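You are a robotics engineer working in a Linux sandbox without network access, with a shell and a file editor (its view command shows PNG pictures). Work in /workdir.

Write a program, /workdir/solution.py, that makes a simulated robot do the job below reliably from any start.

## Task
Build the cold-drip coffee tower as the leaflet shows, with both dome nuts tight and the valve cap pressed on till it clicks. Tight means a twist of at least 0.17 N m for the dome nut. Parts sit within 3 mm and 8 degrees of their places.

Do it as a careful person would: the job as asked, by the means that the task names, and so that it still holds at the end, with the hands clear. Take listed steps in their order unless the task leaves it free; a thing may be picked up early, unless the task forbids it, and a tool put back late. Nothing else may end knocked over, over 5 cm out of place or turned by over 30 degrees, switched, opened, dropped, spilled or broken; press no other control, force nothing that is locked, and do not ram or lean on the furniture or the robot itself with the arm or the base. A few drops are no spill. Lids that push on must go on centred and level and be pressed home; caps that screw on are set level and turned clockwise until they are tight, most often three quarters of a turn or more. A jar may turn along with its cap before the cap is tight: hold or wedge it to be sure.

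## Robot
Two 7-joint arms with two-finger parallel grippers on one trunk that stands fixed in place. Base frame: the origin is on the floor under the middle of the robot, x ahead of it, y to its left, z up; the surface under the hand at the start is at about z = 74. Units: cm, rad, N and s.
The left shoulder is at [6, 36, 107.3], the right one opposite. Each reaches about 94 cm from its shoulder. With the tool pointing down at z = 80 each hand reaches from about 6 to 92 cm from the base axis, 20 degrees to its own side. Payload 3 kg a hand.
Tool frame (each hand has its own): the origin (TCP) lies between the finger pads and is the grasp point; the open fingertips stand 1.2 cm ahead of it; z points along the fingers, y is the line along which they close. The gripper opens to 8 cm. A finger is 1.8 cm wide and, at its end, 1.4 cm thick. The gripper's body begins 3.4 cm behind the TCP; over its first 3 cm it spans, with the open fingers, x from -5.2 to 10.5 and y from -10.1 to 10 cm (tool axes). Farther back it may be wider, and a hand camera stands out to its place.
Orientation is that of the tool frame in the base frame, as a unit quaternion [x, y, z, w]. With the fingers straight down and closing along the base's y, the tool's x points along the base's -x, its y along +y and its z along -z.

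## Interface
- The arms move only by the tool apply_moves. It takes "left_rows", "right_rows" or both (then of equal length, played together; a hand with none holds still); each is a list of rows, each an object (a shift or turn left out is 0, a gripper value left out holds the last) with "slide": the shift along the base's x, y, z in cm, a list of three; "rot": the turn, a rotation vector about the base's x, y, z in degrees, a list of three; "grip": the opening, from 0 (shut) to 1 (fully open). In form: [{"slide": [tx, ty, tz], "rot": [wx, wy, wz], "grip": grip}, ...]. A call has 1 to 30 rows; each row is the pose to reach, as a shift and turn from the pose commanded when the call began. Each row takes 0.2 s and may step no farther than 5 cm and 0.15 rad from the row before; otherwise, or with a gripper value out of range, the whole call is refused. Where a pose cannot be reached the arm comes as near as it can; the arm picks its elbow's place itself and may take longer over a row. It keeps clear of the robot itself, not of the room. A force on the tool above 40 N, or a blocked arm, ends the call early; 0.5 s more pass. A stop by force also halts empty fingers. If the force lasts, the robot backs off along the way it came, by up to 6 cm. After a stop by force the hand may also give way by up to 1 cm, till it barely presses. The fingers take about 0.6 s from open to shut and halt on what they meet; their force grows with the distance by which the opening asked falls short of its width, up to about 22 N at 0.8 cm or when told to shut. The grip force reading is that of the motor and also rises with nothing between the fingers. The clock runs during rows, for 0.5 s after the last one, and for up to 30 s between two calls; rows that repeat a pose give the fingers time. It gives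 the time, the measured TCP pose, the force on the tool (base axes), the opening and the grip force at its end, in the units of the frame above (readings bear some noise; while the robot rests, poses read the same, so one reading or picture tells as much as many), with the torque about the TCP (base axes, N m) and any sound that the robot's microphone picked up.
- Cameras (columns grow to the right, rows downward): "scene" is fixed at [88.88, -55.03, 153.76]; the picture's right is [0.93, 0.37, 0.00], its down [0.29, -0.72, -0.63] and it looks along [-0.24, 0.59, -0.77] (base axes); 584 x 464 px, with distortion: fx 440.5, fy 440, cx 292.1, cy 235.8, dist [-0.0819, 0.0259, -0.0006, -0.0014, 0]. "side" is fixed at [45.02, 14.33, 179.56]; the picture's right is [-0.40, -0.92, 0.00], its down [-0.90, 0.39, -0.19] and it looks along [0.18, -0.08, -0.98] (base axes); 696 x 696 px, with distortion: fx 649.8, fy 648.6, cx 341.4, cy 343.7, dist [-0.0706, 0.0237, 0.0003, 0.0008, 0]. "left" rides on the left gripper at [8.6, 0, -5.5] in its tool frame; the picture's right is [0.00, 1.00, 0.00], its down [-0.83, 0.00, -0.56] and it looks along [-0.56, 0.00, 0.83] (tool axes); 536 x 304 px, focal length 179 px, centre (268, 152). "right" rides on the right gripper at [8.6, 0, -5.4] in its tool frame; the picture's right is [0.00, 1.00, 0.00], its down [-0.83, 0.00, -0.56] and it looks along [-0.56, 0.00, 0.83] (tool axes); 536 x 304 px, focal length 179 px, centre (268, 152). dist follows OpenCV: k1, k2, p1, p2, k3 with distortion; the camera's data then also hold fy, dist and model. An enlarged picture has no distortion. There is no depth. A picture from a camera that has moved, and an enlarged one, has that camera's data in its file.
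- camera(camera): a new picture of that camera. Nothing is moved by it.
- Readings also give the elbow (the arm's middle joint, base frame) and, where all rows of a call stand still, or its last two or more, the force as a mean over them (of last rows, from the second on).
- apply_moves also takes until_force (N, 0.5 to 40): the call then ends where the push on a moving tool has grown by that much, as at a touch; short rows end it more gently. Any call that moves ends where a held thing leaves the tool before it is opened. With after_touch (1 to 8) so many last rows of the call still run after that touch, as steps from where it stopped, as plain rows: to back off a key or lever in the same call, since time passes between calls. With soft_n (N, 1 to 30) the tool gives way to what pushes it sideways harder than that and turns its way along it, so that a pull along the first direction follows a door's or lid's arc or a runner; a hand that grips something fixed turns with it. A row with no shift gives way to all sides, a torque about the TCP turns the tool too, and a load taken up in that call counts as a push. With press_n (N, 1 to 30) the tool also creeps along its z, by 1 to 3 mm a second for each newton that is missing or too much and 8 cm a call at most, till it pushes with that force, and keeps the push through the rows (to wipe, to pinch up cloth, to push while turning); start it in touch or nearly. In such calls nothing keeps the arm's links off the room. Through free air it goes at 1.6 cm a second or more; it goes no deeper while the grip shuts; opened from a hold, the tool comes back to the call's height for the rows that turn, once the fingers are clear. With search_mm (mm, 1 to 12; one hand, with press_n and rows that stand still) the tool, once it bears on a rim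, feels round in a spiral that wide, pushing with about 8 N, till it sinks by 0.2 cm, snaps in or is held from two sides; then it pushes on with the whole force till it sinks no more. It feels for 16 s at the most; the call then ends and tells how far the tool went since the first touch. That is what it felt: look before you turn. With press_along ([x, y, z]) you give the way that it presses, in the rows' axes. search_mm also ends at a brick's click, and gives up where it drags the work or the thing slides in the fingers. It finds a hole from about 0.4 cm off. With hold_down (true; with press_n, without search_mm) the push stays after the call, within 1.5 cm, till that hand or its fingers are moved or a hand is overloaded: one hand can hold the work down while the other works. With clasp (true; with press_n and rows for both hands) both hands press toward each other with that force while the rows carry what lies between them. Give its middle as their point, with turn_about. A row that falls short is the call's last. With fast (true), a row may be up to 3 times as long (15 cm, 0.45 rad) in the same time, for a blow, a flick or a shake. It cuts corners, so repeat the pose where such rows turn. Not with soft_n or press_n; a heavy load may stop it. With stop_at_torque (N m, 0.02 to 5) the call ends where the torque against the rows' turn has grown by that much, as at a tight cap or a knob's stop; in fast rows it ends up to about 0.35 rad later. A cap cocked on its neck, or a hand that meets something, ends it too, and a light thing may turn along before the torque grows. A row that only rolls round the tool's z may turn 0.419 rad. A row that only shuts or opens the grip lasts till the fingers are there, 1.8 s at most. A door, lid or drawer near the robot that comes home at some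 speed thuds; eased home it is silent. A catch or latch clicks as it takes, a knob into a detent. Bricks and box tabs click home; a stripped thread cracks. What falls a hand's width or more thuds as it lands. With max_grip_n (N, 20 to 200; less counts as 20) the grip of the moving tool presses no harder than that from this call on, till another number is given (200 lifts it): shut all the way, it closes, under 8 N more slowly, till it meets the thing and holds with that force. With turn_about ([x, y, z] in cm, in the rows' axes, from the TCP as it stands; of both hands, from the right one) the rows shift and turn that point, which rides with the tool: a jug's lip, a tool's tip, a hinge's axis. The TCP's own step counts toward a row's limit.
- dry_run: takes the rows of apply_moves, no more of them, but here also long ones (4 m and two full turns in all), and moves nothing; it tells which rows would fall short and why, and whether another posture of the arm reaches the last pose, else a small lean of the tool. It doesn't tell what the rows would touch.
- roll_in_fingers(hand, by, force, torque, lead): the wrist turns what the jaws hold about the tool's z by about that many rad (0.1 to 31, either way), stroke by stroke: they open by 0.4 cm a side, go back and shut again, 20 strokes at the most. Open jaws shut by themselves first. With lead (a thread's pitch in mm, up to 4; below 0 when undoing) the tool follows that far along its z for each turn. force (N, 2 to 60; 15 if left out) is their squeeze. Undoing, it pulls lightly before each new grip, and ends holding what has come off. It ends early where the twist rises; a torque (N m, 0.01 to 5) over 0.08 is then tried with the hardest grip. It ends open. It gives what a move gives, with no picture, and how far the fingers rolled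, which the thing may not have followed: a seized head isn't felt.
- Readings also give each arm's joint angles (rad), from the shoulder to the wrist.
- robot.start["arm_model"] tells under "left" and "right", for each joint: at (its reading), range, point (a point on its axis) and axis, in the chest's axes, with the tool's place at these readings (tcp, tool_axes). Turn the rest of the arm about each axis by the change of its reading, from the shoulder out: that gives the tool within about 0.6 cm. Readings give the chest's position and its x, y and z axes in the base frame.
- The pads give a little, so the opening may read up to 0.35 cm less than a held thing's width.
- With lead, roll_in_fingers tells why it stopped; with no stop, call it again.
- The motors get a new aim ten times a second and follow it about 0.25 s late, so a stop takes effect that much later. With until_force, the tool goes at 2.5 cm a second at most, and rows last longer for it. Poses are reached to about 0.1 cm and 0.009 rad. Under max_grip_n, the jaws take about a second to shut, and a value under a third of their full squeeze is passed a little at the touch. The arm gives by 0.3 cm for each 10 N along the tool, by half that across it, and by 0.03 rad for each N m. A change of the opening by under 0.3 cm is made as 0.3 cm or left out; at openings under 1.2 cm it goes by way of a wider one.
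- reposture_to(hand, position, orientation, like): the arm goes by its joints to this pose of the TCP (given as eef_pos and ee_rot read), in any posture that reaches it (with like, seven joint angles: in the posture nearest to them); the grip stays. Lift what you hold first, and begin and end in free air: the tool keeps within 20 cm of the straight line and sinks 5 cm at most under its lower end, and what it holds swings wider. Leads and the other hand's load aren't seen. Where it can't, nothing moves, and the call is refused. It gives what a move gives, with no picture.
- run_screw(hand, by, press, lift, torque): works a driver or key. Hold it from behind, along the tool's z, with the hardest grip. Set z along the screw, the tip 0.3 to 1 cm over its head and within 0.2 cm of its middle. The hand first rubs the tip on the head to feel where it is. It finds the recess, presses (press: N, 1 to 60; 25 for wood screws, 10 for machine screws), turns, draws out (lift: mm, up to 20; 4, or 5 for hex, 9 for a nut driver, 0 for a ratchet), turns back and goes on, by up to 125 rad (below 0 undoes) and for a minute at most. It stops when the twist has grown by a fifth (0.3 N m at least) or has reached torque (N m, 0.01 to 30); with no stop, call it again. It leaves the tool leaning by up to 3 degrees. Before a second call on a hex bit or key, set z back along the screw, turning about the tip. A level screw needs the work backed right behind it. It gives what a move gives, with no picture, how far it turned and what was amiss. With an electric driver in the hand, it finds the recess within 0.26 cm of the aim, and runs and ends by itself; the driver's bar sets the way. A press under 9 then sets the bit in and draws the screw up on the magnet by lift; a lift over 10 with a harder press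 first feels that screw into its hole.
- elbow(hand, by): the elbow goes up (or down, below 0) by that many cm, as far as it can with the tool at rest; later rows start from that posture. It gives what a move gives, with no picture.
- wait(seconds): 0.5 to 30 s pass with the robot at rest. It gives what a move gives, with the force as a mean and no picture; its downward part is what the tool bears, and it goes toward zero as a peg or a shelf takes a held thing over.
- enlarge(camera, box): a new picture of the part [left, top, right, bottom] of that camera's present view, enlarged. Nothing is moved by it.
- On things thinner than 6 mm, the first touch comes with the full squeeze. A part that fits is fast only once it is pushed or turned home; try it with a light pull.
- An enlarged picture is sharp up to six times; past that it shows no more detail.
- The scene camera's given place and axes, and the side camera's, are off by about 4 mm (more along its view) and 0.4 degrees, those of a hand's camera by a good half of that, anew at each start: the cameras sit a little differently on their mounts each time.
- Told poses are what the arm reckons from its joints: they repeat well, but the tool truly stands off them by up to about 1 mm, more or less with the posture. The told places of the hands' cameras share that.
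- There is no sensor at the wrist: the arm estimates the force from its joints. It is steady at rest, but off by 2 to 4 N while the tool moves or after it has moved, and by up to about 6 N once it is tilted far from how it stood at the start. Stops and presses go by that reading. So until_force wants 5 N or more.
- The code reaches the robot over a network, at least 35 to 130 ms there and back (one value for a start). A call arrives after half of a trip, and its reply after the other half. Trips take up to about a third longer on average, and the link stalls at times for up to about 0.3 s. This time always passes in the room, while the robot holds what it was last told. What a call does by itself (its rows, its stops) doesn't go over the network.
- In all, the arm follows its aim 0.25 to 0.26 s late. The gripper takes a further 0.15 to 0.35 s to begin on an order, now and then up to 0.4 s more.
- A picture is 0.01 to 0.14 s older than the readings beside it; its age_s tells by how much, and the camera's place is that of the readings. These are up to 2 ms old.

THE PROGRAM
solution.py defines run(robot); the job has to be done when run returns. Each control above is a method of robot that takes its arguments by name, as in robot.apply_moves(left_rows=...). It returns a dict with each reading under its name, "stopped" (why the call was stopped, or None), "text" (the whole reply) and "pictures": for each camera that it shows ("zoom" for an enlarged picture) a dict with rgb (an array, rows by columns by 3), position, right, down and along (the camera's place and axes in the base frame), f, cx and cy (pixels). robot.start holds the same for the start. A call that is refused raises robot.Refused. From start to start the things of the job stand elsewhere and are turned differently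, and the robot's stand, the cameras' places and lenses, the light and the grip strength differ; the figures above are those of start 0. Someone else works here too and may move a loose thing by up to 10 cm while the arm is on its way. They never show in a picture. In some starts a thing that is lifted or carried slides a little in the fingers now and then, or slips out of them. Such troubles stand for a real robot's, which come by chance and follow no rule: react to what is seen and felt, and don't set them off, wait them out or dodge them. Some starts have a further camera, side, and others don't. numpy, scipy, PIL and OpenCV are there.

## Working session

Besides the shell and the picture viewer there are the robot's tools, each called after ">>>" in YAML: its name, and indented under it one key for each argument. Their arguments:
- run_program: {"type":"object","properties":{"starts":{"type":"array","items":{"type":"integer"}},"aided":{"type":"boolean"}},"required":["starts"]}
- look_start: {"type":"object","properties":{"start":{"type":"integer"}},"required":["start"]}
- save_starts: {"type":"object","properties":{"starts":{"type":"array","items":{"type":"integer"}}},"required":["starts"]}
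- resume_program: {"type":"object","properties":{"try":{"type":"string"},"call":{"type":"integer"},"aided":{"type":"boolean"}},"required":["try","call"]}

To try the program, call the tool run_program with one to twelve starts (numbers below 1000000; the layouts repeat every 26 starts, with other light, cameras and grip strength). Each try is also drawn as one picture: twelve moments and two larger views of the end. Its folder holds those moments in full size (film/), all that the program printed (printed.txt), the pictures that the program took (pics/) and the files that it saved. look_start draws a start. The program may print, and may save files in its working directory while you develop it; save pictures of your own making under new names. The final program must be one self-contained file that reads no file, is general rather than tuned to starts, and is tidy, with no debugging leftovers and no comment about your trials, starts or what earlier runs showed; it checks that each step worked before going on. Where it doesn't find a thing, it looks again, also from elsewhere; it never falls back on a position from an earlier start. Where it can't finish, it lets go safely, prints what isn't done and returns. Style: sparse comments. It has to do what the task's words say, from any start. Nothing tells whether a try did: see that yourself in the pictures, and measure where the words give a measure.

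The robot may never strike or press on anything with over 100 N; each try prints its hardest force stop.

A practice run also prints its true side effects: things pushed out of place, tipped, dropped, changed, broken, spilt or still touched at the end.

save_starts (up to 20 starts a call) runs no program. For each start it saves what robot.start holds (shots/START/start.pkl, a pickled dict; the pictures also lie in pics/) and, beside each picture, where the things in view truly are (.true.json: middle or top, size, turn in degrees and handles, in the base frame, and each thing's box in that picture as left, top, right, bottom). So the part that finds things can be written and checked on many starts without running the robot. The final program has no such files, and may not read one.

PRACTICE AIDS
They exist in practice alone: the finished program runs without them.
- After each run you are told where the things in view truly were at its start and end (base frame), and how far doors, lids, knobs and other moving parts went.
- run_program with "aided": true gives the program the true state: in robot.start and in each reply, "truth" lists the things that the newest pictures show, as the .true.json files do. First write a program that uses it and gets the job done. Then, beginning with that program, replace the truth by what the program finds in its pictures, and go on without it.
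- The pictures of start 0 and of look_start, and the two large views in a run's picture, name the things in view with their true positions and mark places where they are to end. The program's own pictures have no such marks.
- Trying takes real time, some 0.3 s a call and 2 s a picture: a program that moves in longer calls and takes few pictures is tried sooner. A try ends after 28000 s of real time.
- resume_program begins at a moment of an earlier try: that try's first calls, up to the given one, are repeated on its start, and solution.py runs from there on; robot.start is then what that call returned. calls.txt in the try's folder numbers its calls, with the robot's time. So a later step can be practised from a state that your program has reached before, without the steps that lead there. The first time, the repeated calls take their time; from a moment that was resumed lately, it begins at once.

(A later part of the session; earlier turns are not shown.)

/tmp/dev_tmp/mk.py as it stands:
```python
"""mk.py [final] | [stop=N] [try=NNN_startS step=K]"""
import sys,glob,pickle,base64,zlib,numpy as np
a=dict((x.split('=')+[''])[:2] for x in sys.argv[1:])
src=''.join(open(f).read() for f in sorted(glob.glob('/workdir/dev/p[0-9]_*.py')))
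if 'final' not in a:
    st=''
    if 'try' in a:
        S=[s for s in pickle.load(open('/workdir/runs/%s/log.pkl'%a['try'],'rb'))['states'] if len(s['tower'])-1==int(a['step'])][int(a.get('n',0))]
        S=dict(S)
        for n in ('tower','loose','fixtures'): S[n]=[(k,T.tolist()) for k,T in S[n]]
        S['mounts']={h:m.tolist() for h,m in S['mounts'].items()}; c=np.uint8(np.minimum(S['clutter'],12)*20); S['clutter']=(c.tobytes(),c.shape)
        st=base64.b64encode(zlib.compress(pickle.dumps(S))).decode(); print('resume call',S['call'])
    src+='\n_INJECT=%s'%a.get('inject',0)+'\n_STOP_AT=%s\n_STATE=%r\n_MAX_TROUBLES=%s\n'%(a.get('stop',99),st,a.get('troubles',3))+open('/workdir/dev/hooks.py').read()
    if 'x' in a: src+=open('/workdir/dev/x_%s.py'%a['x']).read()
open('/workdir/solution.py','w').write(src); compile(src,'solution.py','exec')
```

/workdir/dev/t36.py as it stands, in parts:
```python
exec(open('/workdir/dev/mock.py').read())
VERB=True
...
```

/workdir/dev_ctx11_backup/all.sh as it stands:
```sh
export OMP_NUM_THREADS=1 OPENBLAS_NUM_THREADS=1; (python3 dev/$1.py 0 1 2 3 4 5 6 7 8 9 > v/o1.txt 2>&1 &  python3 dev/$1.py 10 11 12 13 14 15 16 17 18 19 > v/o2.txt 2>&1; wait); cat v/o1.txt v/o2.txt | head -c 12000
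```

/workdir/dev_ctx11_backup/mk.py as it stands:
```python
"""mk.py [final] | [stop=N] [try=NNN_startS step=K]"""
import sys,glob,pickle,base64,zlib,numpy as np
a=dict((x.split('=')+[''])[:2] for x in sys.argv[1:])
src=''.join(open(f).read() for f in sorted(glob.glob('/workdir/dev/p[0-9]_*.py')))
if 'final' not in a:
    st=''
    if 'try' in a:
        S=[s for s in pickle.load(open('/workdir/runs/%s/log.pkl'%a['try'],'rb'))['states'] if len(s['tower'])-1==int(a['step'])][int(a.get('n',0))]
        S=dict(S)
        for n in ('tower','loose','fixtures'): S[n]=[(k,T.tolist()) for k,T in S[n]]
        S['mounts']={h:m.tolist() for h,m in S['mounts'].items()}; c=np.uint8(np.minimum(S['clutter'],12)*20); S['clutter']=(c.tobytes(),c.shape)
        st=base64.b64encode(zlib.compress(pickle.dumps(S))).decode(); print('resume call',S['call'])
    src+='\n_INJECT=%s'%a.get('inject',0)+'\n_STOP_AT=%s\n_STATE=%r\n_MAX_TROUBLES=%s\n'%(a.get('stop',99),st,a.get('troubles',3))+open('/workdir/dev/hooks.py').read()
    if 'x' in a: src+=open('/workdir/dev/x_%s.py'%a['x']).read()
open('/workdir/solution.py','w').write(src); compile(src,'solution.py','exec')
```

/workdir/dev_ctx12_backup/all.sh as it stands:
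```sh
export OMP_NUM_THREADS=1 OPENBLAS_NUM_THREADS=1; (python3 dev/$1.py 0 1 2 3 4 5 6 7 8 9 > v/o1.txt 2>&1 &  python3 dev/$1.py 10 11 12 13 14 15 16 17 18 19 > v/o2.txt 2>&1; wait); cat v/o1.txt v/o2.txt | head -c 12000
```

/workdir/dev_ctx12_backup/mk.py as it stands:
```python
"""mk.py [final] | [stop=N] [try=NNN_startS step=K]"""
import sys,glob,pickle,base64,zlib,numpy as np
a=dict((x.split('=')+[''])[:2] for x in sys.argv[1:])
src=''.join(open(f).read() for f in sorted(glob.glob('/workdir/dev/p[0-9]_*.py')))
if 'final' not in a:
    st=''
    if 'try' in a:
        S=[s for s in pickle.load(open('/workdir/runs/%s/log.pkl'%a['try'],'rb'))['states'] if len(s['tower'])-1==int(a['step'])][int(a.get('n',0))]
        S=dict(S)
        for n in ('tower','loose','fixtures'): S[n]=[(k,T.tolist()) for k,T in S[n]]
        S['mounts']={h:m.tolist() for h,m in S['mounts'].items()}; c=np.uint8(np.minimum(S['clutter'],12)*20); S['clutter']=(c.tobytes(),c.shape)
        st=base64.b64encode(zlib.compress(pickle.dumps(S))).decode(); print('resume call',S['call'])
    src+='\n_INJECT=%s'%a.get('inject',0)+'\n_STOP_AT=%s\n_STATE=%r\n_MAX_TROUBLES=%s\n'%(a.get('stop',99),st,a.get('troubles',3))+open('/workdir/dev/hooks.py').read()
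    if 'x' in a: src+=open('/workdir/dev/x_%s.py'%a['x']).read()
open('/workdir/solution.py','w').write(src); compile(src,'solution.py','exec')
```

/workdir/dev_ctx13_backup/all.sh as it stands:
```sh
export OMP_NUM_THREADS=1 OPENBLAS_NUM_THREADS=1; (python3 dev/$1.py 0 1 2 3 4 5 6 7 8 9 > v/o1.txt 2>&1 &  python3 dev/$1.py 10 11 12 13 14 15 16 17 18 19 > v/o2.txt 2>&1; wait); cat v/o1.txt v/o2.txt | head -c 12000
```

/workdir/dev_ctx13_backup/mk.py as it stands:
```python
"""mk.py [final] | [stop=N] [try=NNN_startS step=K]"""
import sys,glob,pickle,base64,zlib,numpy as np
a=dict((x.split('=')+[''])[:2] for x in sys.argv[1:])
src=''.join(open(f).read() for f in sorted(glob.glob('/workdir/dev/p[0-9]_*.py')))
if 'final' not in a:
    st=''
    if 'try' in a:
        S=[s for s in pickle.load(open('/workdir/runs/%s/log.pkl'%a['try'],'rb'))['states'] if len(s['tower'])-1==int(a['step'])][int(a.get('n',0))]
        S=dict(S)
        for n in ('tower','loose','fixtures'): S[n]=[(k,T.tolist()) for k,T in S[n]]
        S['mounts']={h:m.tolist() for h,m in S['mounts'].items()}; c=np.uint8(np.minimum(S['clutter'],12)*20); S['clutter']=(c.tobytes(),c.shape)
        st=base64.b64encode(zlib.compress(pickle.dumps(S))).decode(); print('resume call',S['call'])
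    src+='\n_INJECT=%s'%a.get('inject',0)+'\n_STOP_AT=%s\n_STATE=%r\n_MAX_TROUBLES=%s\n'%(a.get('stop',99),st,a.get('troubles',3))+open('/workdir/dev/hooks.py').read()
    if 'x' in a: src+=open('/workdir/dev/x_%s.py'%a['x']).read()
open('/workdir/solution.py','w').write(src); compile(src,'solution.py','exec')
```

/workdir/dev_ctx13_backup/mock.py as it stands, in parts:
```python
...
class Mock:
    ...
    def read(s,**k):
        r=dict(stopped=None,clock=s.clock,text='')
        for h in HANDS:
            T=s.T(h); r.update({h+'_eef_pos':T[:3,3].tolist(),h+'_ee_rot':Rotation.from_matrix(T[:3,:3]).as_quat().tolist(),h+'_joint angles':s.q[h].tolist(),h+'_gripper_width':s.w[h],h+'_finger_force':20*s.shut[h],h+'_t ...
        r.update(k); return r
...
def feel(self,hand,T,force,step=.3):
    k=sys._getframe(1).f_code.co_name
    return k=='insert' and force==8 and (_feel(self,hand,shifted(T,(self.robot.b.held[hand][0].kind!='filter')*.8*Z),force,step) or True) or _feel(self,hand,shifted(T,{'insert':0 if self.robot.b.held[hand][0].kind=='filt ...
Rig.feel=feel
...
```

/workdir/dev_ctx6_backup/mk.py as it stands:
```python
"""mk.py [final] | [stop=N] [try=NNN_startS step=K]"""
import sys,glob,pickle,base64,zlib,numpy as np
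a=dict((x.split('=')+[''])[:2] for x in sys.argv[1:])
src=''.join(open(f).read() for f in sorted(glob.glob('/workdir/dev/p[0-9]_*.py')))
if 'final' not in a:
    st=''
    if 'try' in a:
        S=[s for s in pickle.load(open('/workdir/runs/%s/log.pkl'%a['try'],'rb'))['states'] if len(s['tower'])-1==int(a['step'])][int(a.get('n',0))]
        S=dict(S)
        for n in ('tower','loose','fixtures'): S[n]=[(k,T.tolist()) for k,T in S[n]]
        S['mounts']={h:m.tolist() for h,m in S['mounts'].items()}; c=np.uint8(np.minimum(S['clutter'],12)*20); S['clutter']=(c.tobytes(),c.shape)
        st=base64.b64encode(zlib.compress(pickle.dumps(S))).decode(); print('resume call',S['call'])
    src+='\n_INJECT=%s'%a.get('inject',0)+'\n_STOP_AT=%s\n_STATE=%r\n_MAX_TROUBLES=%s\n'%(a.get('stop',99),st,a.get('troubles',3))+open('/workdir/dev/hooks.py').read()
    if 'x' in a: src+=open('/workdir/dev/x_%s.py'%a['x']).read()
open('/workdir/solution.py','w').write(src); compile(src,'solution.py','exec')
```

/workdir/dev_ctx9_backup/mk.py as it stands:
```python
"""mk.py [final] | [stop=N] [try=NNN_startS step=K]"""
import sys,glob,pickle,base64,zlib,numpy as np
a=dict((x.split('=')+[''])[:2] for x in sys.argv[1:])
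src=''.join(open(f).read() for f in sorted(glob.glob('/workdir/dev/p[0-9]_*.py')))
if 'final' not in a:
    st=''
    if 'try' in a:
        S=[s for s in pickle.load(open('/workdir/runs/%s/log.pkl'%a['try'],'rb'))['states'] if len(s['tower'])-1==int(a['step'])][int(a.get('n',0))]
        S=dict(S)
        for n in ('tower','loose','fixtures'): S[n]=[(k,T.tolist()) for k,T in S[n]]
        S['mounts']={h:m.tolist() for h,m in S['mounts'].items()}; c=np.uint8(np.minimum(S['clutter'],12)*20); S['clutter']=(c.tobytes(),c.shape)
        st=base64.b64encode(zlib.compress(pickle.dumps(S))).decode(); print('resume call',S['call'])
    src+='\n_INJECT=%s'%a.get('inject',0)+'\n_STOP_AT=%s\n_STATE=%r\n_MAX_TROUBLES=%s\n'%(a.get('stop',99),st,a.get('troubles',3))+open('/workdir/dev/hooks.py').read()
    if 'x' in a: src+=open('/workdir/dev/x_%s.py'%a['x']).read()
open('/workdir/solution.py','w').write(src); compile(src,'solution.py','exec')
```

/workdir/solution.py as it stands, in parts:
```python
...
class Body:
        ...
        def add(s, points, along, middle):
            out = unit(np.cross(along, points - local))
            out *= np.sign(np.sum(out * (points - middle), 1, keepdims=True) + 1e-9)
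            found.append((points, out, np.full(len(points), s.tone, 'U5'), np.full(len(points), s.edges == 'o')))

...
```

```bash
cd /workdir && sed -n 282,365p dev/p9_build.py; sed -n 1,60p dev/p6_plan.py
```

```text
        """Fits a post by its stud and by the top shelf, which shows better and whose hole leaves it little play."""
        post, shelf = self.parents(step)[0], self.tower[TOP_SHELF]
        seen, motions = shelf.at(shelf.T), motions_at(shelf.centre, [1.5 * Z], [0.4 * X, 0.4 * Y])
        guesses = [shifted(shelf.T, way * axis) for axis in shelf.T[:3, :2].T for way in (0.6, -0.6)]
        if best_fit(seen, guesses, views, self.round_about(shelf), motions, 0.4, 0.03) > 0.3:
            shelf.T = seen.T
            post.T = shifted(post.T, self.mouth(step, shelf) - self.mouth(step, post))
        centred = post.at(post.T)
        self.track([post], views)
        if np.linalg.norm(self.mouth(step, post) - self.mouth(step, centred)) > 0.22:
            post.T = centred.T

    def aim(self, hand, step, end):
        """Looks at the held part together with what takes it, and gives its end pose."""
        part, parents = self.in_hands()[0], self.parents(step)
        points = np.vstack([body.skin() for body in parents])
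        views = self.rig.watch(hand, np.vstack([part.skin(), points[np.linalg.norm(points - end[:3, 3], axis=1) < 11]]))
        self.track_held(hand, views)
        if part.kind == 'nut':
            self.track_stud(step, views)
        elif part.kind != 'shelf':
            self.track(parents, views)
        return self.seat_of(step, end)

    def stands(self, hand, end):
        """Whether the held post has gone onto its peg, and not swung or slid past it."""
        self.look_at_held(hand)
        off = self.in_hands()[0].T[:3, 3] - end[:3, 3]
        return np.hypot(*off[:2]) < 0.7 and off[2] < 0.8

    def insert(self, hand, step, end):
        """Brings the held part into its seat."""
        rig, part, grip = self.rig, self.held[hand][0], GRIPS[STEPS[step][0]]

        def over(height, shift=0):
            if not self.workable(hand, shifted(end, grip.drop * Z), grip.depth + HOVER - grip.drop):
                raise Trouble(f'the {part.kind} has swung too far in the fingers')
            return shifted(end, height * Z + shift) @ self.held[hand][1]

        def seated():
            return grip.stops[0] < self.in_hands()[0].T[2, 3] - end[2, 3] - grip.drop < grip.stops[1]

        end = self.seat_of(step, end)
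        self.travel(hand, over(grip.depth + HOVER))
        self.track_base(hand)
        end = self.aim(hand, step, end)
        for shift in RETRY_SHIFTS:
            rig.move(hand, over(grip.depth + 1.0), step=1.2)
            end = self.aim(hand, step, end)
            rig.settle(hand, over(grip.depth + 0.45, shift))
            if part.kind == 'lid':
                if rig.feel(hand, over(grip.depth - 1.0, shift), 7):
                    continue
                self.look_at_held(hand)
                if angle(part.T[:3, 2], Z) > 4:
                    continue
                needle, tank = self.parents(step)
                end, needle.T = pose(self.mouth(step, tank), end[:3, :3]), leanings(needle)[0]
                rig.settle(hand, over(grip.depth - 1.2))
            met = rig.feel(hand, over(grip.drop or -0.8, shift), 8)
            if met and not seated() and part.width < 1.5:
                rig.feel_round(hand)
            if seated() and (met or grip.drop) and ('post' not in part.kind or self.stands(hand, end)):
                return end
        rig.move(hand, over(grip.depth + HOVER), step=1.2)
        raise Trouble(f'the {part.kind} does not go into its seat')

    def steady(self, hand, post, hold):
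        """Takes hold of a post from the side and brings it upright and square."""
        rig, step = self.rig, self.tower.index(post) - 1
        self.travel(hand, backed(post.T @ hold, BACK_OFF), 3.6)
        self.track_base(hand)
        self.track([post], rig.watch(hand, post.skin()))
        place = self.place_of(step).T
        square = place @ pose(R=spin(Z, 90 * round((yaw_of(post.T) - yaw_of(place)) / 90)))
        T = pose((post.T @ hold)[:3, 3], (square @ hold)[:3, :3])
        rig.settle(hand, backed(T, BACK_OFF - 1))
        if rig.feel(hand, T, 10, 0.5) or not 1.7 < rig.jaws(hand, 0) < 2.3:
            raise Trouble('the post is not in the fingers')
        rig.settle(hand, shifted(square @ hold, (rig.tool(hand) - square @ hold)[2, 3] * Z))
        post.T = square

    def lean(self):
        """The motion by which the tower's frame is seen to have tipped to one side, if it has."""


# ---------------------------------------------------------------- planning

BACK_OFF, LIFT = 6.0, 4.5
# How the fingers may be pitched on a part: the usual ways, more of them, and all the rest.
PITCHES = ((0, 10, 20), range(30, 121, 15), (15, 25, 35, 40, 50, 55, 67, 82, 112, 127, 135, 142, 150, 165, 180))


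def backed(T, by):
    return T @ pose(-by * Z)


def retreat(part):
    """How far the open fingers go back to be clear of a part."""
    return BACK_OFF if part.height > 2 else 3.3


def densely(start, poses, step, turn=0.13, eased=False):
    """Poses in small steps along straight legs."""
    path = []
    for T in poses:
        shift, rotation = difference(start, T)
        count = int((1.5 if eased else 1) * max(np.linalg.norm(shift) / step, np.linalg.norm(rotation) / turn)) + 1
        share = np.arange(1, count + 1) / count
        path += list(between(start, T, share ** 2 * (3 - 2 * share) if eased else share))
        start = T


def good_holds(kind):
    """Tool poses on a part, each with its cost and its tier."""
    grip, long = GRIPS[kind], Body(kind).height > 5
    for tier, pitches in enumerate(PITCHES):
        for (rank, height), offset, pitch in product(enumerate(grip.heights), grip.offsets, pitches):
            backs = (0, 0.45, 0.8) + (1.0,) * ('post' in kind) if pitch >= 30 and long else (0,)
            for back, way in product(backs, (1, -1) if pitch % 180 else (1,)):
                T = backed(pose((offset, 0, height), spin(Y, way * pitch) @ DOWN), back)
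                for turn in (0, 5, 10) if tier == 2 and kind in ROUND else (0,):
                    yield pose(R=spin(Z, turn)) @ T, 0.4 * rank + back + abs(offset) / 3, tier


def makeshift_holds(kind):
    """Holds that only serve to right a part: aslant on a shelf, or wherever the pads get a purchase."""
    grip, body = GRIPS[kind], Body(kind)
    if kind == 'shelf':
        for offset, (skew, height), way, pitch in product(grip.offsets, ((12, 1.3), (22, 0.8)), (1, -1), (0, 20, -20)):
            yield pose((offset, 0, height), spin(X, way * skew) @ spin(Y, pitch) @ DOWN), 2 + abs(offset) / 3, 3
    else:
        rim = min(body.solids, key=lambda solid: abs(2 * solid.a - grip.width))
        line = np.outer(np.arange(rim.z0, rim.z1, 0.05), Z)
        heights = np.arange(rim.z0 - 0.7, rim.z1 + 0.3, 0.3 if body.height < 5 else 0.9)
        for height, pitch, back in product(heights, range(-165, 181, 15), (0, 0.4, 0.8)):
            T = backed(pose(height * Z, spin(Y, pitch) @ DOWN), back)
            gripped = 0.05 * np.sum(np.abs(carry(inverse(T), line)).max(1) < 0.9)
            if abs(pitch) >= 30 and gripped > 0.42:
                yield backed(T, 0.4 * ('post' in kind)), 0.6 / gripped + back + abs(height - body.height / 2) / 8, 3
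        if body.height < 2:
            yield pose((body.height - 1.33) * Z), 1.0, 3
```

```bash
cd /workdir && python3 - <<'E'
s=open('dev/mock.py').read()
s=s.replace("(self.robot.b.held[hand][0].kind!='filter')*.8*Z","{'filter':0,'nut':1.45}.get(self.robot.b.held[hand][0].kind,.8)*Z")
open('dev/mock.py','w').write(s)
E
time sh dev/all.sh t8 | cut -c1-220
```

```text
0 tower 17 sim 1063 real 24 nut r c6.2 lean 20/20 | t35 | t110 | nut l c3.2 lean 0/0 | t170 | t25
1 tower 17 sim 1062 real 25 glass l c7.6 lean 33/75 | nut r c6.6 lean 20/20 | t60 | t80 | nut r c6.7 lean 0/0 | t95 | t170
2 tower 17 sim 1060 real 24 nut r c3.7 lean 0/0 | t80 | t170 | nut r c4.8 lean 0/0 | t170 | t70
3 tower 17 sim 1157 real 26 tank l c1.9 lean 20/20 STAGE | cap r c3.6 lean 10/10 STAGE | nut r c4.4 lean 10/9 | t115 | t50 | nut r c7.4 lean 10/9 | t170 | t80
4 tower 17 sim 1131 real 26 tank l c0.3 lean 0/0 STAGE | nut r c4.0 lean 0/0 | t105 | t45 | nut l c6.2 lean 20/20 | t125 | t105
5 tower 17 sim 1127 real 24 tank l c0.8 lean 10/10 STAGE | nut r c4.0 lean 0/0 | t45 | t105 | nut l c5.8 lean 10/10 | t170 | t45
6 tower 17 sim 1110 real 28 tank l c6.2 lean 14/50 STAGE | nut l c6.6 lean 10/10 | t85 | t100 | nut l c6.3 lean 20/20 | t80 | t105
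7 tower 17 sim 1115 real 24 tank l c5.8 lean 30/30 STAGE | nut r c4.3 lean 0/0 | t40 | t115 | nut r c6.3 lean 0/0 | t95 | t170
8 tower 17 sim 1162 real 83 nut r c3.2 lean 0/0 | t145 | t170 | nut r c9.2 lean 10/10 | t75 | t70
9 tower 17 sim 1110 real 22 tank l c1.0 lean 10/10 STAGE | nut r c3.3 lean 0/0 | t170 | t140 | nut l c3.3 lean 0/0 | t170 | t30
10 tower 17 sim 1122 real 26 tank l c0.8 lean 10/10 STAGE | nut l c3.2 lean 0/0 | t105 | t170 | nut l c3.3 lean 0/0 | t130 | t170
11 tower 17 sim 1033 real 25 nut r c5.7 lean 10/9 | t65 | t105 | nut l c3.3 lean 0/0 | t170 | t150
12 tower 17 sim 1144 real 24 sieve l c3.1 lean 10/10 STAGE | tank l c8.6 lean 14/50 STAGE | nut r c4.3 lean 0/0 | t40 | t110 | nut l c3.4 lean 0/0 | t170 | t65
13 tower 17 sim 1194 real 25 sieve r c1.5 lean 0/0 STAGE | tank l c2.0 lean 20/20 STAGE | cap r c2.0 lean 0/0 STAGE | nut r c3.8 lean 0/0 | t105 | t45 | nut l c5.2 lean 10/10 | t75 | t70
14 tower 17 sim 1138 real 23 glass l c1.3 lean 10/10 STAGE | cap r c3.6 lean 10/10 STAGE | nut r c3.6 lean 0/0 | t115 | t35 | nut l c5.5 lean 10/10 | t80 | t65
15 tower 17 sim 1153 real 25 sieve r c1.4 lean 0/0 STAGE | nut r c3.8 lean 0/0 | t170 | t125 | nut r c6.3 lean 0/0 | t110 | t170
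16 tower 17 sim 1212 real 28 glass l c7.3 lean 13/51 STAGE | sieve l c1.8 lean 0/0 STAGE | nut l c6.8 lean 0/0 | t170 | t90 | nut l c4.0 lean 10/10 | t170 | t75
17 tower 17 sim 1175 real 30 shelf r c5.7 lean 1/0 STAGE | tank l c8.1 lean 33/33 STAGE | nut l c6.2 lean 0/0 | t170 | t85 | nut l c5.3 lean 10/10 | t50 | t125
18 tower 17 sim 1100 real 24 cap r c2.7 lean 10/10 STAGE | nut r c3.6 lean 0/0 | t115 | t35 | nut r c6.3 lean 0/0 | t110 | t170
19 tower 17 sim 1151 real 27 glass l c5.4 lean 0/35 STAGE | lid l c7.9 lean 30/30 STAGE | cap r c8.9 lean 45/24 STAGE | nut r c4.7 lean 10/10 | t55 | t120 | nut r c6.4 lean 0/0 | t105 | t170
real	5m7.117s
user	9m18.491s
sys	0m0.336s
```

```bash
cd /workdir && cat dev/p8_world.py; cat dev/p2_parts.py
```

```text
# ---------------------------------------------------------------- keeping track of things

SURVEY = (((46, 40), (46, -8)), ((46, 8), (46, -42)), ((66, 4), (66, -40)), ((66, 40), (66, -4)))
SURVEY_SHIFTS = np.array([(0, 0), (-6, 6), (-3, -6)])
KIT = ('base', 'full rack', 'leaflet', 'shelf', 'shelf', 'rest', 'holder', 'tank', 'glass', 'flask', 'lid', 'funnel',
       'sieve', 'filter', 'cap', 'nut', 'nut')


class World:
    """What is known of the table, and the moves that keep clear of it."""

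    def __init__(self, robot):
        self.rig = Rig(robot)
        self.tower, self.loose, self.fixtures, self.missing, self.phantoms = [], [], [], [], []
        self.clutter, self.area, self.before, self.held, self.grasped = None, None, None, {}, None

    def bodies(self, *but):
        return [body for body in self.tower + self.loose + self.fixtures if body not in but]

    def round_about(self, *but):
        """All that may hide a thing."""
        return self.bodies(*but) + self.in_hands()

    def scene(self, hand, *but):
        idle = other(hand)
        balls = self.rig.arms[idle].all_balls(self.rig.joints(idle), self.rig.width(idle))
        return Scene(self.bodies(*but), balls, self.clutter)

    def travel(self, hand, goal, opening=None):
        rig, balls = self.rig, hand_balls(max(opening or 0, self.rig.width(hand)))
        if hand in self.held:
            part, hold = self.held[hand]
            balls = np.vstack([balls, np.insert(part.at(inverse(hold)).skin(), 3, 0, 1)])
        for T in rig.arms[hand].route(rig.joints(hand), rig.tool(hand), goal, self.scene(hand), balls):
            rig.move(hand, T, opening, 3.0 if hand in self.held else 4.5)

    def park(self, hand):
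        rig, arm = self.rig, self.rig.arms[hand]
        if not rig.parked(hand) or rig.width(hand) < 7.5:
            self.travel(hand, arm.home, 8.0)
        if np.abs(rig.joints(hand) - arm.home_joints).max() > 0.15:
            rig.reposture(hand)

    def photograph(self, shift):
        """Views of the whole table, by hand."""
        rig, views = self.rig, {hand: [] for hand in HANDS}
        z = max([112] + [body.T[2, 3] + body.height + 6 for body in self.tower])
        rig.move_both({hand: lifted(rig.tool(hand), z) for hand in HANDS})
        for spots in SURVEY:
            rig.move_both({hand: pose(np.r_[spot + shift, z], DOWN) for hand, spot in zip(HANDS, spots)})
            for hand in HANDS:
                views[hand].append(rig.panorama(hand))
        rig.move_both({hand: lifted(rig.arms[hand].home, z) for hand in HANDS})
        for hand in HANDS:
            self.park(hand)
        return views

    def calibrate(self, hand, base, wide):
        rig, close = self.rig, []
        near, far = (vantages(rig.arms[hand], base.centre, distance, self.scene(hand), 3) for distance in (27, 41))
        for T in near + far[::-1]:
            self.travel(hand, T)
            close.append(rig.look(hand, base.skin()))
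        self.park(hand)
        close.append(rig.look(hand, base.skin()))
        mount, quality = calibrate(base.at(base.T), close + wide, self.bodies(base))
        if len(close) < 4 or quality < 0.45:
            raise Trouble(f'the {hand} camera could not be calibrated')
        rig.mounts[hand] = mount
        for view in wide:
            view.T = view.told @ mount

    def find(self, views):
        """Looks for the missing things. Of those that were seen before, the surest is taken first."""
        def locate(body):
            return Survey(views, self.bodies(), self.before, self.phantoms).locate(body)

        guesses = {body: locate(body) for body in self.missing if body.T is not None}
        for body in sorted(self.missing, key=lambda body: -guesses[body].worth if guesses.get(body) else 0):
            seen = guesses.get(body)
            if body.T is None or seen and any(together(seen, part, 2.5) for part in self.loose):
                seen = locate(body)
            if seen:
                self.missing.remove(body)
                body.T, body.origin, body.worth = seen.T, seen.T, seen.worth
                if body.kind == 'full rack':
                    self.fixtures.append(Body('rack', body.T))
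                    self.loose += [Body(kind, body.T @ pose((x, 0, z))) for kind, x, z in RACKED]
                else:
                    group = self.tower if body.kind == 'base' else self.loose if body.kind in GRIPS else self.fixtures
                    group.append(body)

    def take_stock(self, views):
        self.tower, self.loose, self.fixtures, self.missing = [], [], [], [Body(kind) for kind in KIT]
        self.find(views)
        if not self.tower:
            raise Trouble('the base is not to be seen')

    def recheck(self, views):
        """Fits all things anew. Parts that no longer show as well as they did count as missing."""
        for body in [self.tower[0]] + [body for body in self.fixtures if body.kind in ('holder', 'rack')]:
            seen = body.at(body.T)
            if refit(seen, views, self.bodies(body)) < 0.4:
                seen = Survey(views, self.bodies(body, *self.tower * (body.kind == 'base'))).locate(body) or body
            if body.kind != 'base':
                body.T = seen.T
            elif np.abs(seen.skin() - body.skin()).max() > 0.35:
                self.move_tower(seen.T @ pose(R=spin(Z, 180 * (seen.T[:, 0] @ body.T[:, 0] < 0))))
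        for part in [part for part in self.loose if part.worth]:
            seen = part.at(part.T)
            if part.worth < np.inf and refit(seen, views, self.bodies(part)) > min(part.worth - 0.1, 0.85):
                part.T = seen.T
            else:
                self.loose.remove(part)
                self.missing.append(part)

    def survey(self, first=0):
        """Looks over the table, and again from elsewhere while a part is missing."""
        for shift in np.roll(SURVEY_SHIFTS, -first, 0):
            by_hand = self.photograph(shift)
            views = by_hand['left'] + by_hand['right']
            if self.area is None:
                self.take_stock(views)
                for hand in HANDS:
                    self.calibrate(hand, self.tower[0], by_hand[hand])
                self.take_stock(views)
                feet = np.vstack([body.skin() for body in self.bodies() if body.kind != 'leaflet'])
                self.area = cv2.convexHull(np.float32(feet[:, :2]))
            else:
                self.recheck(views)
                self.find(views)
            self.clutter = clutter_map(views, self.bodies())
            if all(body.kind in ('rest', 'holder', 'leaflet') for body in self.missing):
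                self.before = self.before or Survey(views, [body.at(body.T) for body in self.bodies()])
                break
        for view in self.before.views if self.before else ():
            view.cache.clear()

    def track_base(self, hand):
        """Follows the base with all that stands on it, in the directions in which the camera sees its edges."""
        base = self.tower[0]
        if self.rig.sees(hand, base.skin()):
            # The recess is left out, as the flask's foot looks just like it.
            slab = Body('base', base.T, (replace(base.solids[0], holes=()),) + base.solids[1:])
            view, others = self.rig.look(hand, base.skin()), self.round_about(base)
            edges = np.abs(carry(inverse(base.T), view.edges(slab, others, 0.3)[0]))
            shown = np.sum(edges[:, :2] > (slab.solids[0].a - 0.1, slab.solids[0].b - 0.1), 0) > 15
            motions = motions_at(base.centre, [0.7 * Z * shown.all()], 0.2 * base.T[:3, :2].T[shown])
            share = fit(slab, [view], others, motions, 0.5)
            if share > 0.3:
                self.move_tower(slab.T)
            elif share < 0.2 and len(edges) > 80:
                raise Trouble('the base is no longer where it was')

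    def move_tower(self, T):
        move = T @ inverse(self.tower[0].T)
        for body in self.tower:
            body.T = move @ body.T

    def in_hands(self):
        return [part.at(self.rig.tool(hand) @ inverse(hold)) for hand, (part, hold) in self.held.items()]

    def track(self, members, views):
        """Fits members of the tower, which may lean and turn a little in their seats."""
        for body in members:
            turns = [] if body.kind == 'base' else [0.8 * X, 0.8 * Y]
            turns += [] if body.kind in ROUND else [(1.5 if body.kind == 'upper post' else 0.7) * Z]
            seen = body.at(body.T)
            motions = motions_at(body.T[:3, 3], turns, [0.1 * X, 0.1 * Y])
            guesses = leanings(body) if body is self.tower[-1] else []
            if best_fit(seen, guesses, views, self.round_about(body), motions, 0.3) > 0.25:
                body.T = seen.T

    def track_held(self, hand, views):
        """Fits the part in the fingers. It stays square between the pads, but may slide and swing there."""
        (part, hold), tool = self.held[hand], self.rig.tool(hand)
        if self.rig.width(hand) < GRIPS[part.kind].width - 0.75:
            raise Trouble(f'the {part.kind} has slid down to its narrow end')
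        across, closing, along = tool[:3, :3].T
        down = closing * closing[2] - Z
        level, large = np.cross(closing, down), part.radius > 2
        motions = motions_at(tool[:3, 3], [(2 if large else 0.7) * closing, 0.25 * across],
                             [0.3 * down, 0.06 * across, 0.06 * along])
        sunk, side, swing = ((0, 0.6, 1.2, -0.6, 1.9), (0, 0.6, -0.6), (0, 8, -8, 17, -17, 28, -28, 42, -42))
        likely = product(sunk[:3], side[:1], swing[:3 if large else 1])
        unlikely = product(sunk, side, swing) if large else product(sunk[:2], side[:1], swing)
        for slips in (list(likely)[1:], list(unlikely)[1:]):
            part.T = tool @ inverse(hold)
            guesses = [shifted(turned(part.T, spin(closing, swing), tool[:3, 3]), sunk * down + side * level)
                       for sunk, side, swing in slips] + [tool @ inverse(self.grasped)]
            handicaps = [0.15 if side or swing else 0.1 for _, side, swing in slips] + [0.01]
            share = best_fit(part, guesses, views, self.bodies(), motions, 0.35, handicaps)
            if share > part.fair_share - 0.08:
                break
        if share < 0.2:
            raise Trouble(f'the {part.kind} is not seen in the fingers')
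        self.held[hand] = part, inverse(part.T) @ tool


# ---------------------------------------------------------------- the kit

POST_X = 6.8
NOZZLE = (disc(0.35, 0, 0.8, 'brass', 'o'), disc(1.35, 1.15, 2.6, 'brass', 'bs'))
SHAPES = {
    'base': (block(9.5, 5, 0.08, 2.8, 'white', holes=(disc(3.05, 2.3, 2.8, '', 't'),)),
             block(0.5, 0.5, 2.8, 4.2, 'brass', x=POST_X), block(0.5, 0.5, 2.8, 4.2, 'brass', x=-POST_X)),
    'flask': (disc(2.9, 0.1, 5.6, 'glass', 'bs'), disc(2.92, 4.4, 4.9, 'green', 'tb'),
              disc(2.35, 5.6, 7.8, 'glass', 't')),
    'funnel': (disc(1.95, 0, 0.2, 'white', '', holes=(disc(0.45, 0, 0.2, '', 't'),)),
               disc(2.6, 0.85, 1.62, 'white', 'o', holes=(disc(2.3, 0.85, 1.62, '', ''),))),
    'lower post': (block(1, 1, 0.08, 11.0, 'dark'), block(0.5, 0.5, 11.0, 13.7, 'dark', 'ts')),
    'shelf': (block(8.5, 2.8, 0, 1.2, 'dark', r=0.9, holes=(
        disc(1.46, 0, 1.2, ''), block(0.62, 0.62, 0, 1.2, '', x=POST_X), block(0.62, 0.62, 0, 1.2, '', x=-POST_X))),),
    'glass': NOZZLE + (disc(2.6, 2.6, 8.4, 'glass'), disc(2.62, 6.95, 7.4, 'red', 'tb')),
    'filter': (disc(2.2, 0, 0.6, 'grain', 'o'), disc(0.3, 0.6, 3.1, 'white', ''), disc(0.68, 3.1, 4.42, 'black', 'o')),
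    'sieve': (disc(2.2, 0, 0.6, 'white', ''), disc(2.75, 0.6, 1.46, 'white', holes=(disc(2.45, 0.8, 1.46, '', 't'),))),
    'upper post': (block(1, 1, 0.08, 10.0, 'dark'), block(0.5, 0.5, 10.0, 11.0, 'dark', 'ts'),
                   disc(0.25, 11.0, 12.2, 'brass', 'ts')),
    'nut': (disc(1.22, 0.04, 1.33, 'brass', 'o'), disc(0.9, 1.33, 1.55, 'brass', 'o'),
            disc(0.4, 1.55, 1.8, 'brass', '')),
    'tank': NOZZLE + (disc(2.9, 2.6, 9.6, 'glass'), disc(2.92, 8.0, 8.5, 'blue', 'tb')),
    'needle': (disc(0.36, 0.6, 5.8, 'brass', 's'), disc(0.57, 5.9, 10.5, 'brass', 'o'),
               disc(0.45, 10.5, 10.8, 'brass', 't'), disc(0.15, 0, 0.6, 'brass', 'b')),
    'lid': (disc(2.52, 0, 0.7, 'dark', 'o', holes=(disc(0.68, 0, 0.7, '', ''),)),
            disc(2.9, 0.7, 1.6, 'dark', holes=(disc(0.68, 0.7, 1.6, '', 't'),))),
    'cap': (disc(1.2, 0, 1.8, 'black'),),
    'holder': (block(8.5, 3.5, 0, 3.5, 'oak', holes=(disc(1.45, 0, 3.5, '', 't', x=4.6),
                                                     disc(1.45, 0, 3.5, '', 't', x=-4.6))),),
    'rest': (block(0.5, 7.85, 0, 1.4, 'oak', x=4.1), block(0.5, 7.85, 0, 1.4, 'oak', x=-4.1),
             block(3.6, 0.8, 0, 0.6, 'oak')),
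    'rack': (block(11.3, 3.2, 0, 1.0, 'oak'), block(2.1, 3.2, 1.0, 3.5, 'oak', x=9.2),
             *(block(0.5, 0.5, 1.0, 2.4, '', '', x=x) for x in (-9.2, -4.6, 0.0, 4.6))),
    'leaflet': (block(14.85, 21, 0, 0.1, 'white', 't'), block(9, 19, -12, -0.2, '', '')),
}
RACKED = (('lower post', -9.2, 1.0), ('lower post', -4.6, 1.0), ('upper post', 0.0, 1.0),
          ('upper post', 4.6, 1.0), ('needle', 9.3, 0.4))
SHAPES['full rack'] = SHAPES['rack'][:2] + tuple(replace(s, x=x, z0=max(s.z0 + z, 1.0), z1=s.z1 + z + 0.1)
                                                 for kind, x, z in RACKED for s in SHAPES[kind])
ROUND = ('flask', 'funnel', 'glass', 'filter', 'sieve', 'nut', 'tank', 'needle', 'lid', 'cap')
VESSELS = ('glass', 'tank')
POSTS = ('lower post', 'upper post')
RINGS = ('green', 'blue', 'red')
# The flat parts, each with a circle that shows on its underside only: its radius and its depth.
UNDERSIDES = {'nut': (0.44, 0), 'cap': (0.6, 0.1), 'lid': (2.34, 0), 'funnel': (0.45, 0), 'sieve': (2.18, 0)}


@dataclass(frozen=True)
class Grip:
    """How a part is held, how far it goes into its seat, how far above that it is let go,
    and between which heights over that it stops when it has found the seat."""
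    width: float
    heights: tuple
    depth: float
    gap: float = 1.6
    offsets: tuple = (0,)
    drop: float = 0.0
    stops: tuple = (-0.35, 0.35)

    @property
    def opening(self):
        return self.width + self.gap


GRIPS = {
    'flask': Grip(5.8, (5.0, 5.6, 3.5), 1.2), 'funnel': Grip(5.2, (1.6, 1.9), 0.8),
    'lower post': Grip(2.0, (10.6, 8.0), 1.5, 1.0), 'shelf': Grip(5.6, (1.45, 1.7, 2.0), 2.7, 0.9, (0, 3, -3, 6, -6)),
    'glass': Grip(5.2, (6.8, 7.6, 3.8), 2.6), 'filter': Grip(1.36, (4.7, 5.0), 3.4, 0.9, drop=2.1),
    'sieve': Grip(5.5, (1.55, 1.85), 0.6), 'upper post': Grip(2.0, (9.5, 7.0), 1.5, 1.0),
    'nut': Grip(2.5, (1.62, 1.78), 1.0, 1.2, stops=(0.3, 0.92)), 'tank': Grip(5.8, (8.0, 8.8, 3.8), 2.6),
    'needle': Grip(1.2, (10.2, 8.5), 8.4, 1.2), 'lid': Grip(5.8, (1.95, 2.15), 3.1),
    'cap': Grip(2.4, (1.45, 1.75), 1.0, stops=(-0.35, 0.95)),
}
# The leaflet's steps: each part with its place over the base, along it and above the table.
STEPS = (('flask', 0, 2.3), ('funnel', 0, 9.3), ('lower post', 1, 2.8), ('lower post', -1, 2.8),
         ('shelf', 0, 13.8), ('glass', 0, 12.4), ('filter', 0, 15.45), ('sieve', 0, 20.2),
         ('upper post', 1, 15.0), ('upper post', -1, 15.0), ('shelf', 0, 25.0), ('nut', 1, 26.2),
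         ('nut', -1, 26.2), ('tank', 0, 23.6), ('needle', 0, 24.8), ('lid', 0, 32.5), ('cap', 0, 34.6))
# What each step's part is set on, counted from the base as 0.
PARENTS = ((0,), (1,), (0,), (0,), (3, 4), (5,), (6,), (6,), (5,), (5,), (9, 10), (9,), (10,), (11,), (14,),
           (15, 14), (15,))
TOP_SHELF = 11


def together(one, another, within=1.5):
    return np.linalg.norm(one.centre - another.centre) < within


class Body:
    """A thing with its pose, and the pose from which it was last picked up. Its worth is the merit
    that it had when it was found: 0 where it is known by touch, and infinite where it is in doubt."""

    def __init__(self, kind, T=None, solids=None):
        self.kind, self.T, self.origin, self.worth = kind, T, T, 0.95
        self.solids = solids or SHAPES[kind]
        self.height = max(s.z1 for s in self.solids)
        self.width = max(np.hypot(abs(s.x) + s.a - s.r, abs(s.y) + s.b - s.r) + s.r for s in self.solids)
        self.radius = np.hypot(self.width, self.height / 2)
        self.ringed = any(s.tone in RINGS for s in self.solids)

    def at(self, T):
        return Body(self.kind, T, self.solids)

    @property
    def centre(self):
        return self.T[:3, 3] + self.T[:3, 2] * self.height / 2

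    @property
    def fair_share(self):
        """The least share of its edges that pictures bear out where the body truly is."""
        return 0.3 if any(s.tone in ('glass', 'grain') for s in self.solids) else 0.42

    def distance(self, points):
        local = (points - self.T[:3, 3]) @ self.T[:3, :3]
        return np.min([solid.distance(local) for solid in self.solids], 0)

    def skin(self):
        return np.vstack([carry(self.T, np.insert(s.rim(1.5)[0][::2 if s.r == s.a else 1], 2, z, 1))
                          for s in self.solids for z in np.linspace(s.z0, s.z1, 2 + int((s.z1 - s.z0) / 2.5))])

    def hull(self, solid, step=2.0, grow=0.0):
        xy, normal = solid.rim(step)
        if not solid.r:
            xy, normal = np.array(list(product((1, -1), (1, -1)))), 0
            xy = xy * (solid.a + grow, solid.b + grow) + (solid.x, solid.y)
        return carry(self.T, [[*p, z] for p in xy + grow * normal for z in (solid.z0, solid.z1)])

    def hides(self, eye, points, grow=-0.04, end=1.0, glass=False):
        hit, middle = np.zeros(len(points), bool), self.centre - eye
        near = np.square(unit(points - eye) @ middle) > middle @ middle - (self.radius + 0.5) ** 2
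        if near.any():
            back = inverse(self.T)
            for solid in self.solids:
                if glass or not solid.clear:
                    hit[near] |= solid.blocks(carry(back, eye), (points[near] - eye) @ self.T[:3, :3], grow, end)
        return hit

    def edges(self, eye, step):
        """The edges seen from the eye: points, outward directions, tones, and which lie on the outline."""
        local, found = carry(inverse(self.T), eye), []

        def add(s, points, along, middle):
            out = unit(np.cross(along, points - local))
            out *= np.sign(np.sum(out * (points - middle), 1, keepdims=True) + 1e-9)
            found.append((points, out, np.full(len(points), s.tone, 'U5'), np.full(len(points), s.edges == 'o')))

        for s in self.solids + tuple(hole for s in self.solids for hole in s.holes):
            middle, (xy, normal) = np.array([s.x, s.y, (s.z0 + s.z1) / 2]), s.rim(step)
            for letter, z in (('t', s.z1), ('b', s.z0)):
                if letter in s.edges or s.edges == 'o':
                    add(s, np.c_[xy, np.full(len(xy), z)], np.c_[-normal[:, 1], normal[:, 0], 0 * xy[:, 0]], middle)
            if ('s' in s.edges or s.edges == 'o') and s.r in (0, s.a):
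                feet = np.array(list(product((s.a, -s.a), (s.b, -s.b))))
                if s.r:
                    to = local[:2] - middle[:2]
                    phi = np.arctan2(to[1], to[0]) + np.array([1, -1]) * np.arccos(s.r / max(s.r, np.hypot(*to)))
                    feet = s.r * np.c_[np.cos(phi), np.sin(phi)]
                seen = (s.z1 - s.z0) * max(np.sin(np.radians(angle(local - middle, Z))), 0.2)
                zs = np.linspace(s.z0, s.z1, 2 * int(np.ceil(seen / step)) + 1)[1::2]
                add(s, np.array([[x + s.x, y + s.y, z] for x, y in feet for z in zs]), Z, middle)
        points, out, tone, smooth = (np.concatenate(part) for part in zip(*found))
        points, out = carry(self.T, points), out @ self.T[:3, :3].T
        outline = ~self.hides(eye, points + 0.05 * out, 0, np.inf, glass=True)
        keep = (outline | ~smooth) & ~self.hides(eye, points)
        return points[keep], out[keep], tone[keep], outline[keep]
```

```bash
cd /workdir && python3 dev/mk.py final && awk 'length>120{print FILENAME": "FNR}' solution.py | head; python3 - <<'E'
import re,ast
s=open('/workdir/solution.py').read()
t=ast.parse(s)
names=set()
for n in ast.walk(t):
    if isinstance(n,(ast.FunctionDef,ast.ClassDef)): names.add(n.name)
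for n in t.body:
    if isinstance(n,ast.Assign):
        for x in ast.walk(n.targets[0]):
            if isinstance(x,ast.Name): names.add(x.id)
    if isinstance(n,(ast.Import,ast.ImportFrom)):
        for a in n.names: names.add(a.asname or a.name)
print([n for n in names if len(re.findall(r'\b'+n+r'\b',s))<2])
E
python3 -m pyflakes solution.py 2>&1 | head -5; wc solution.py; cp solution.py dev/final_B.py
```

```text
['run']
python3.13: No module named pyflakes
  2312  14908 120304 solution.py
```

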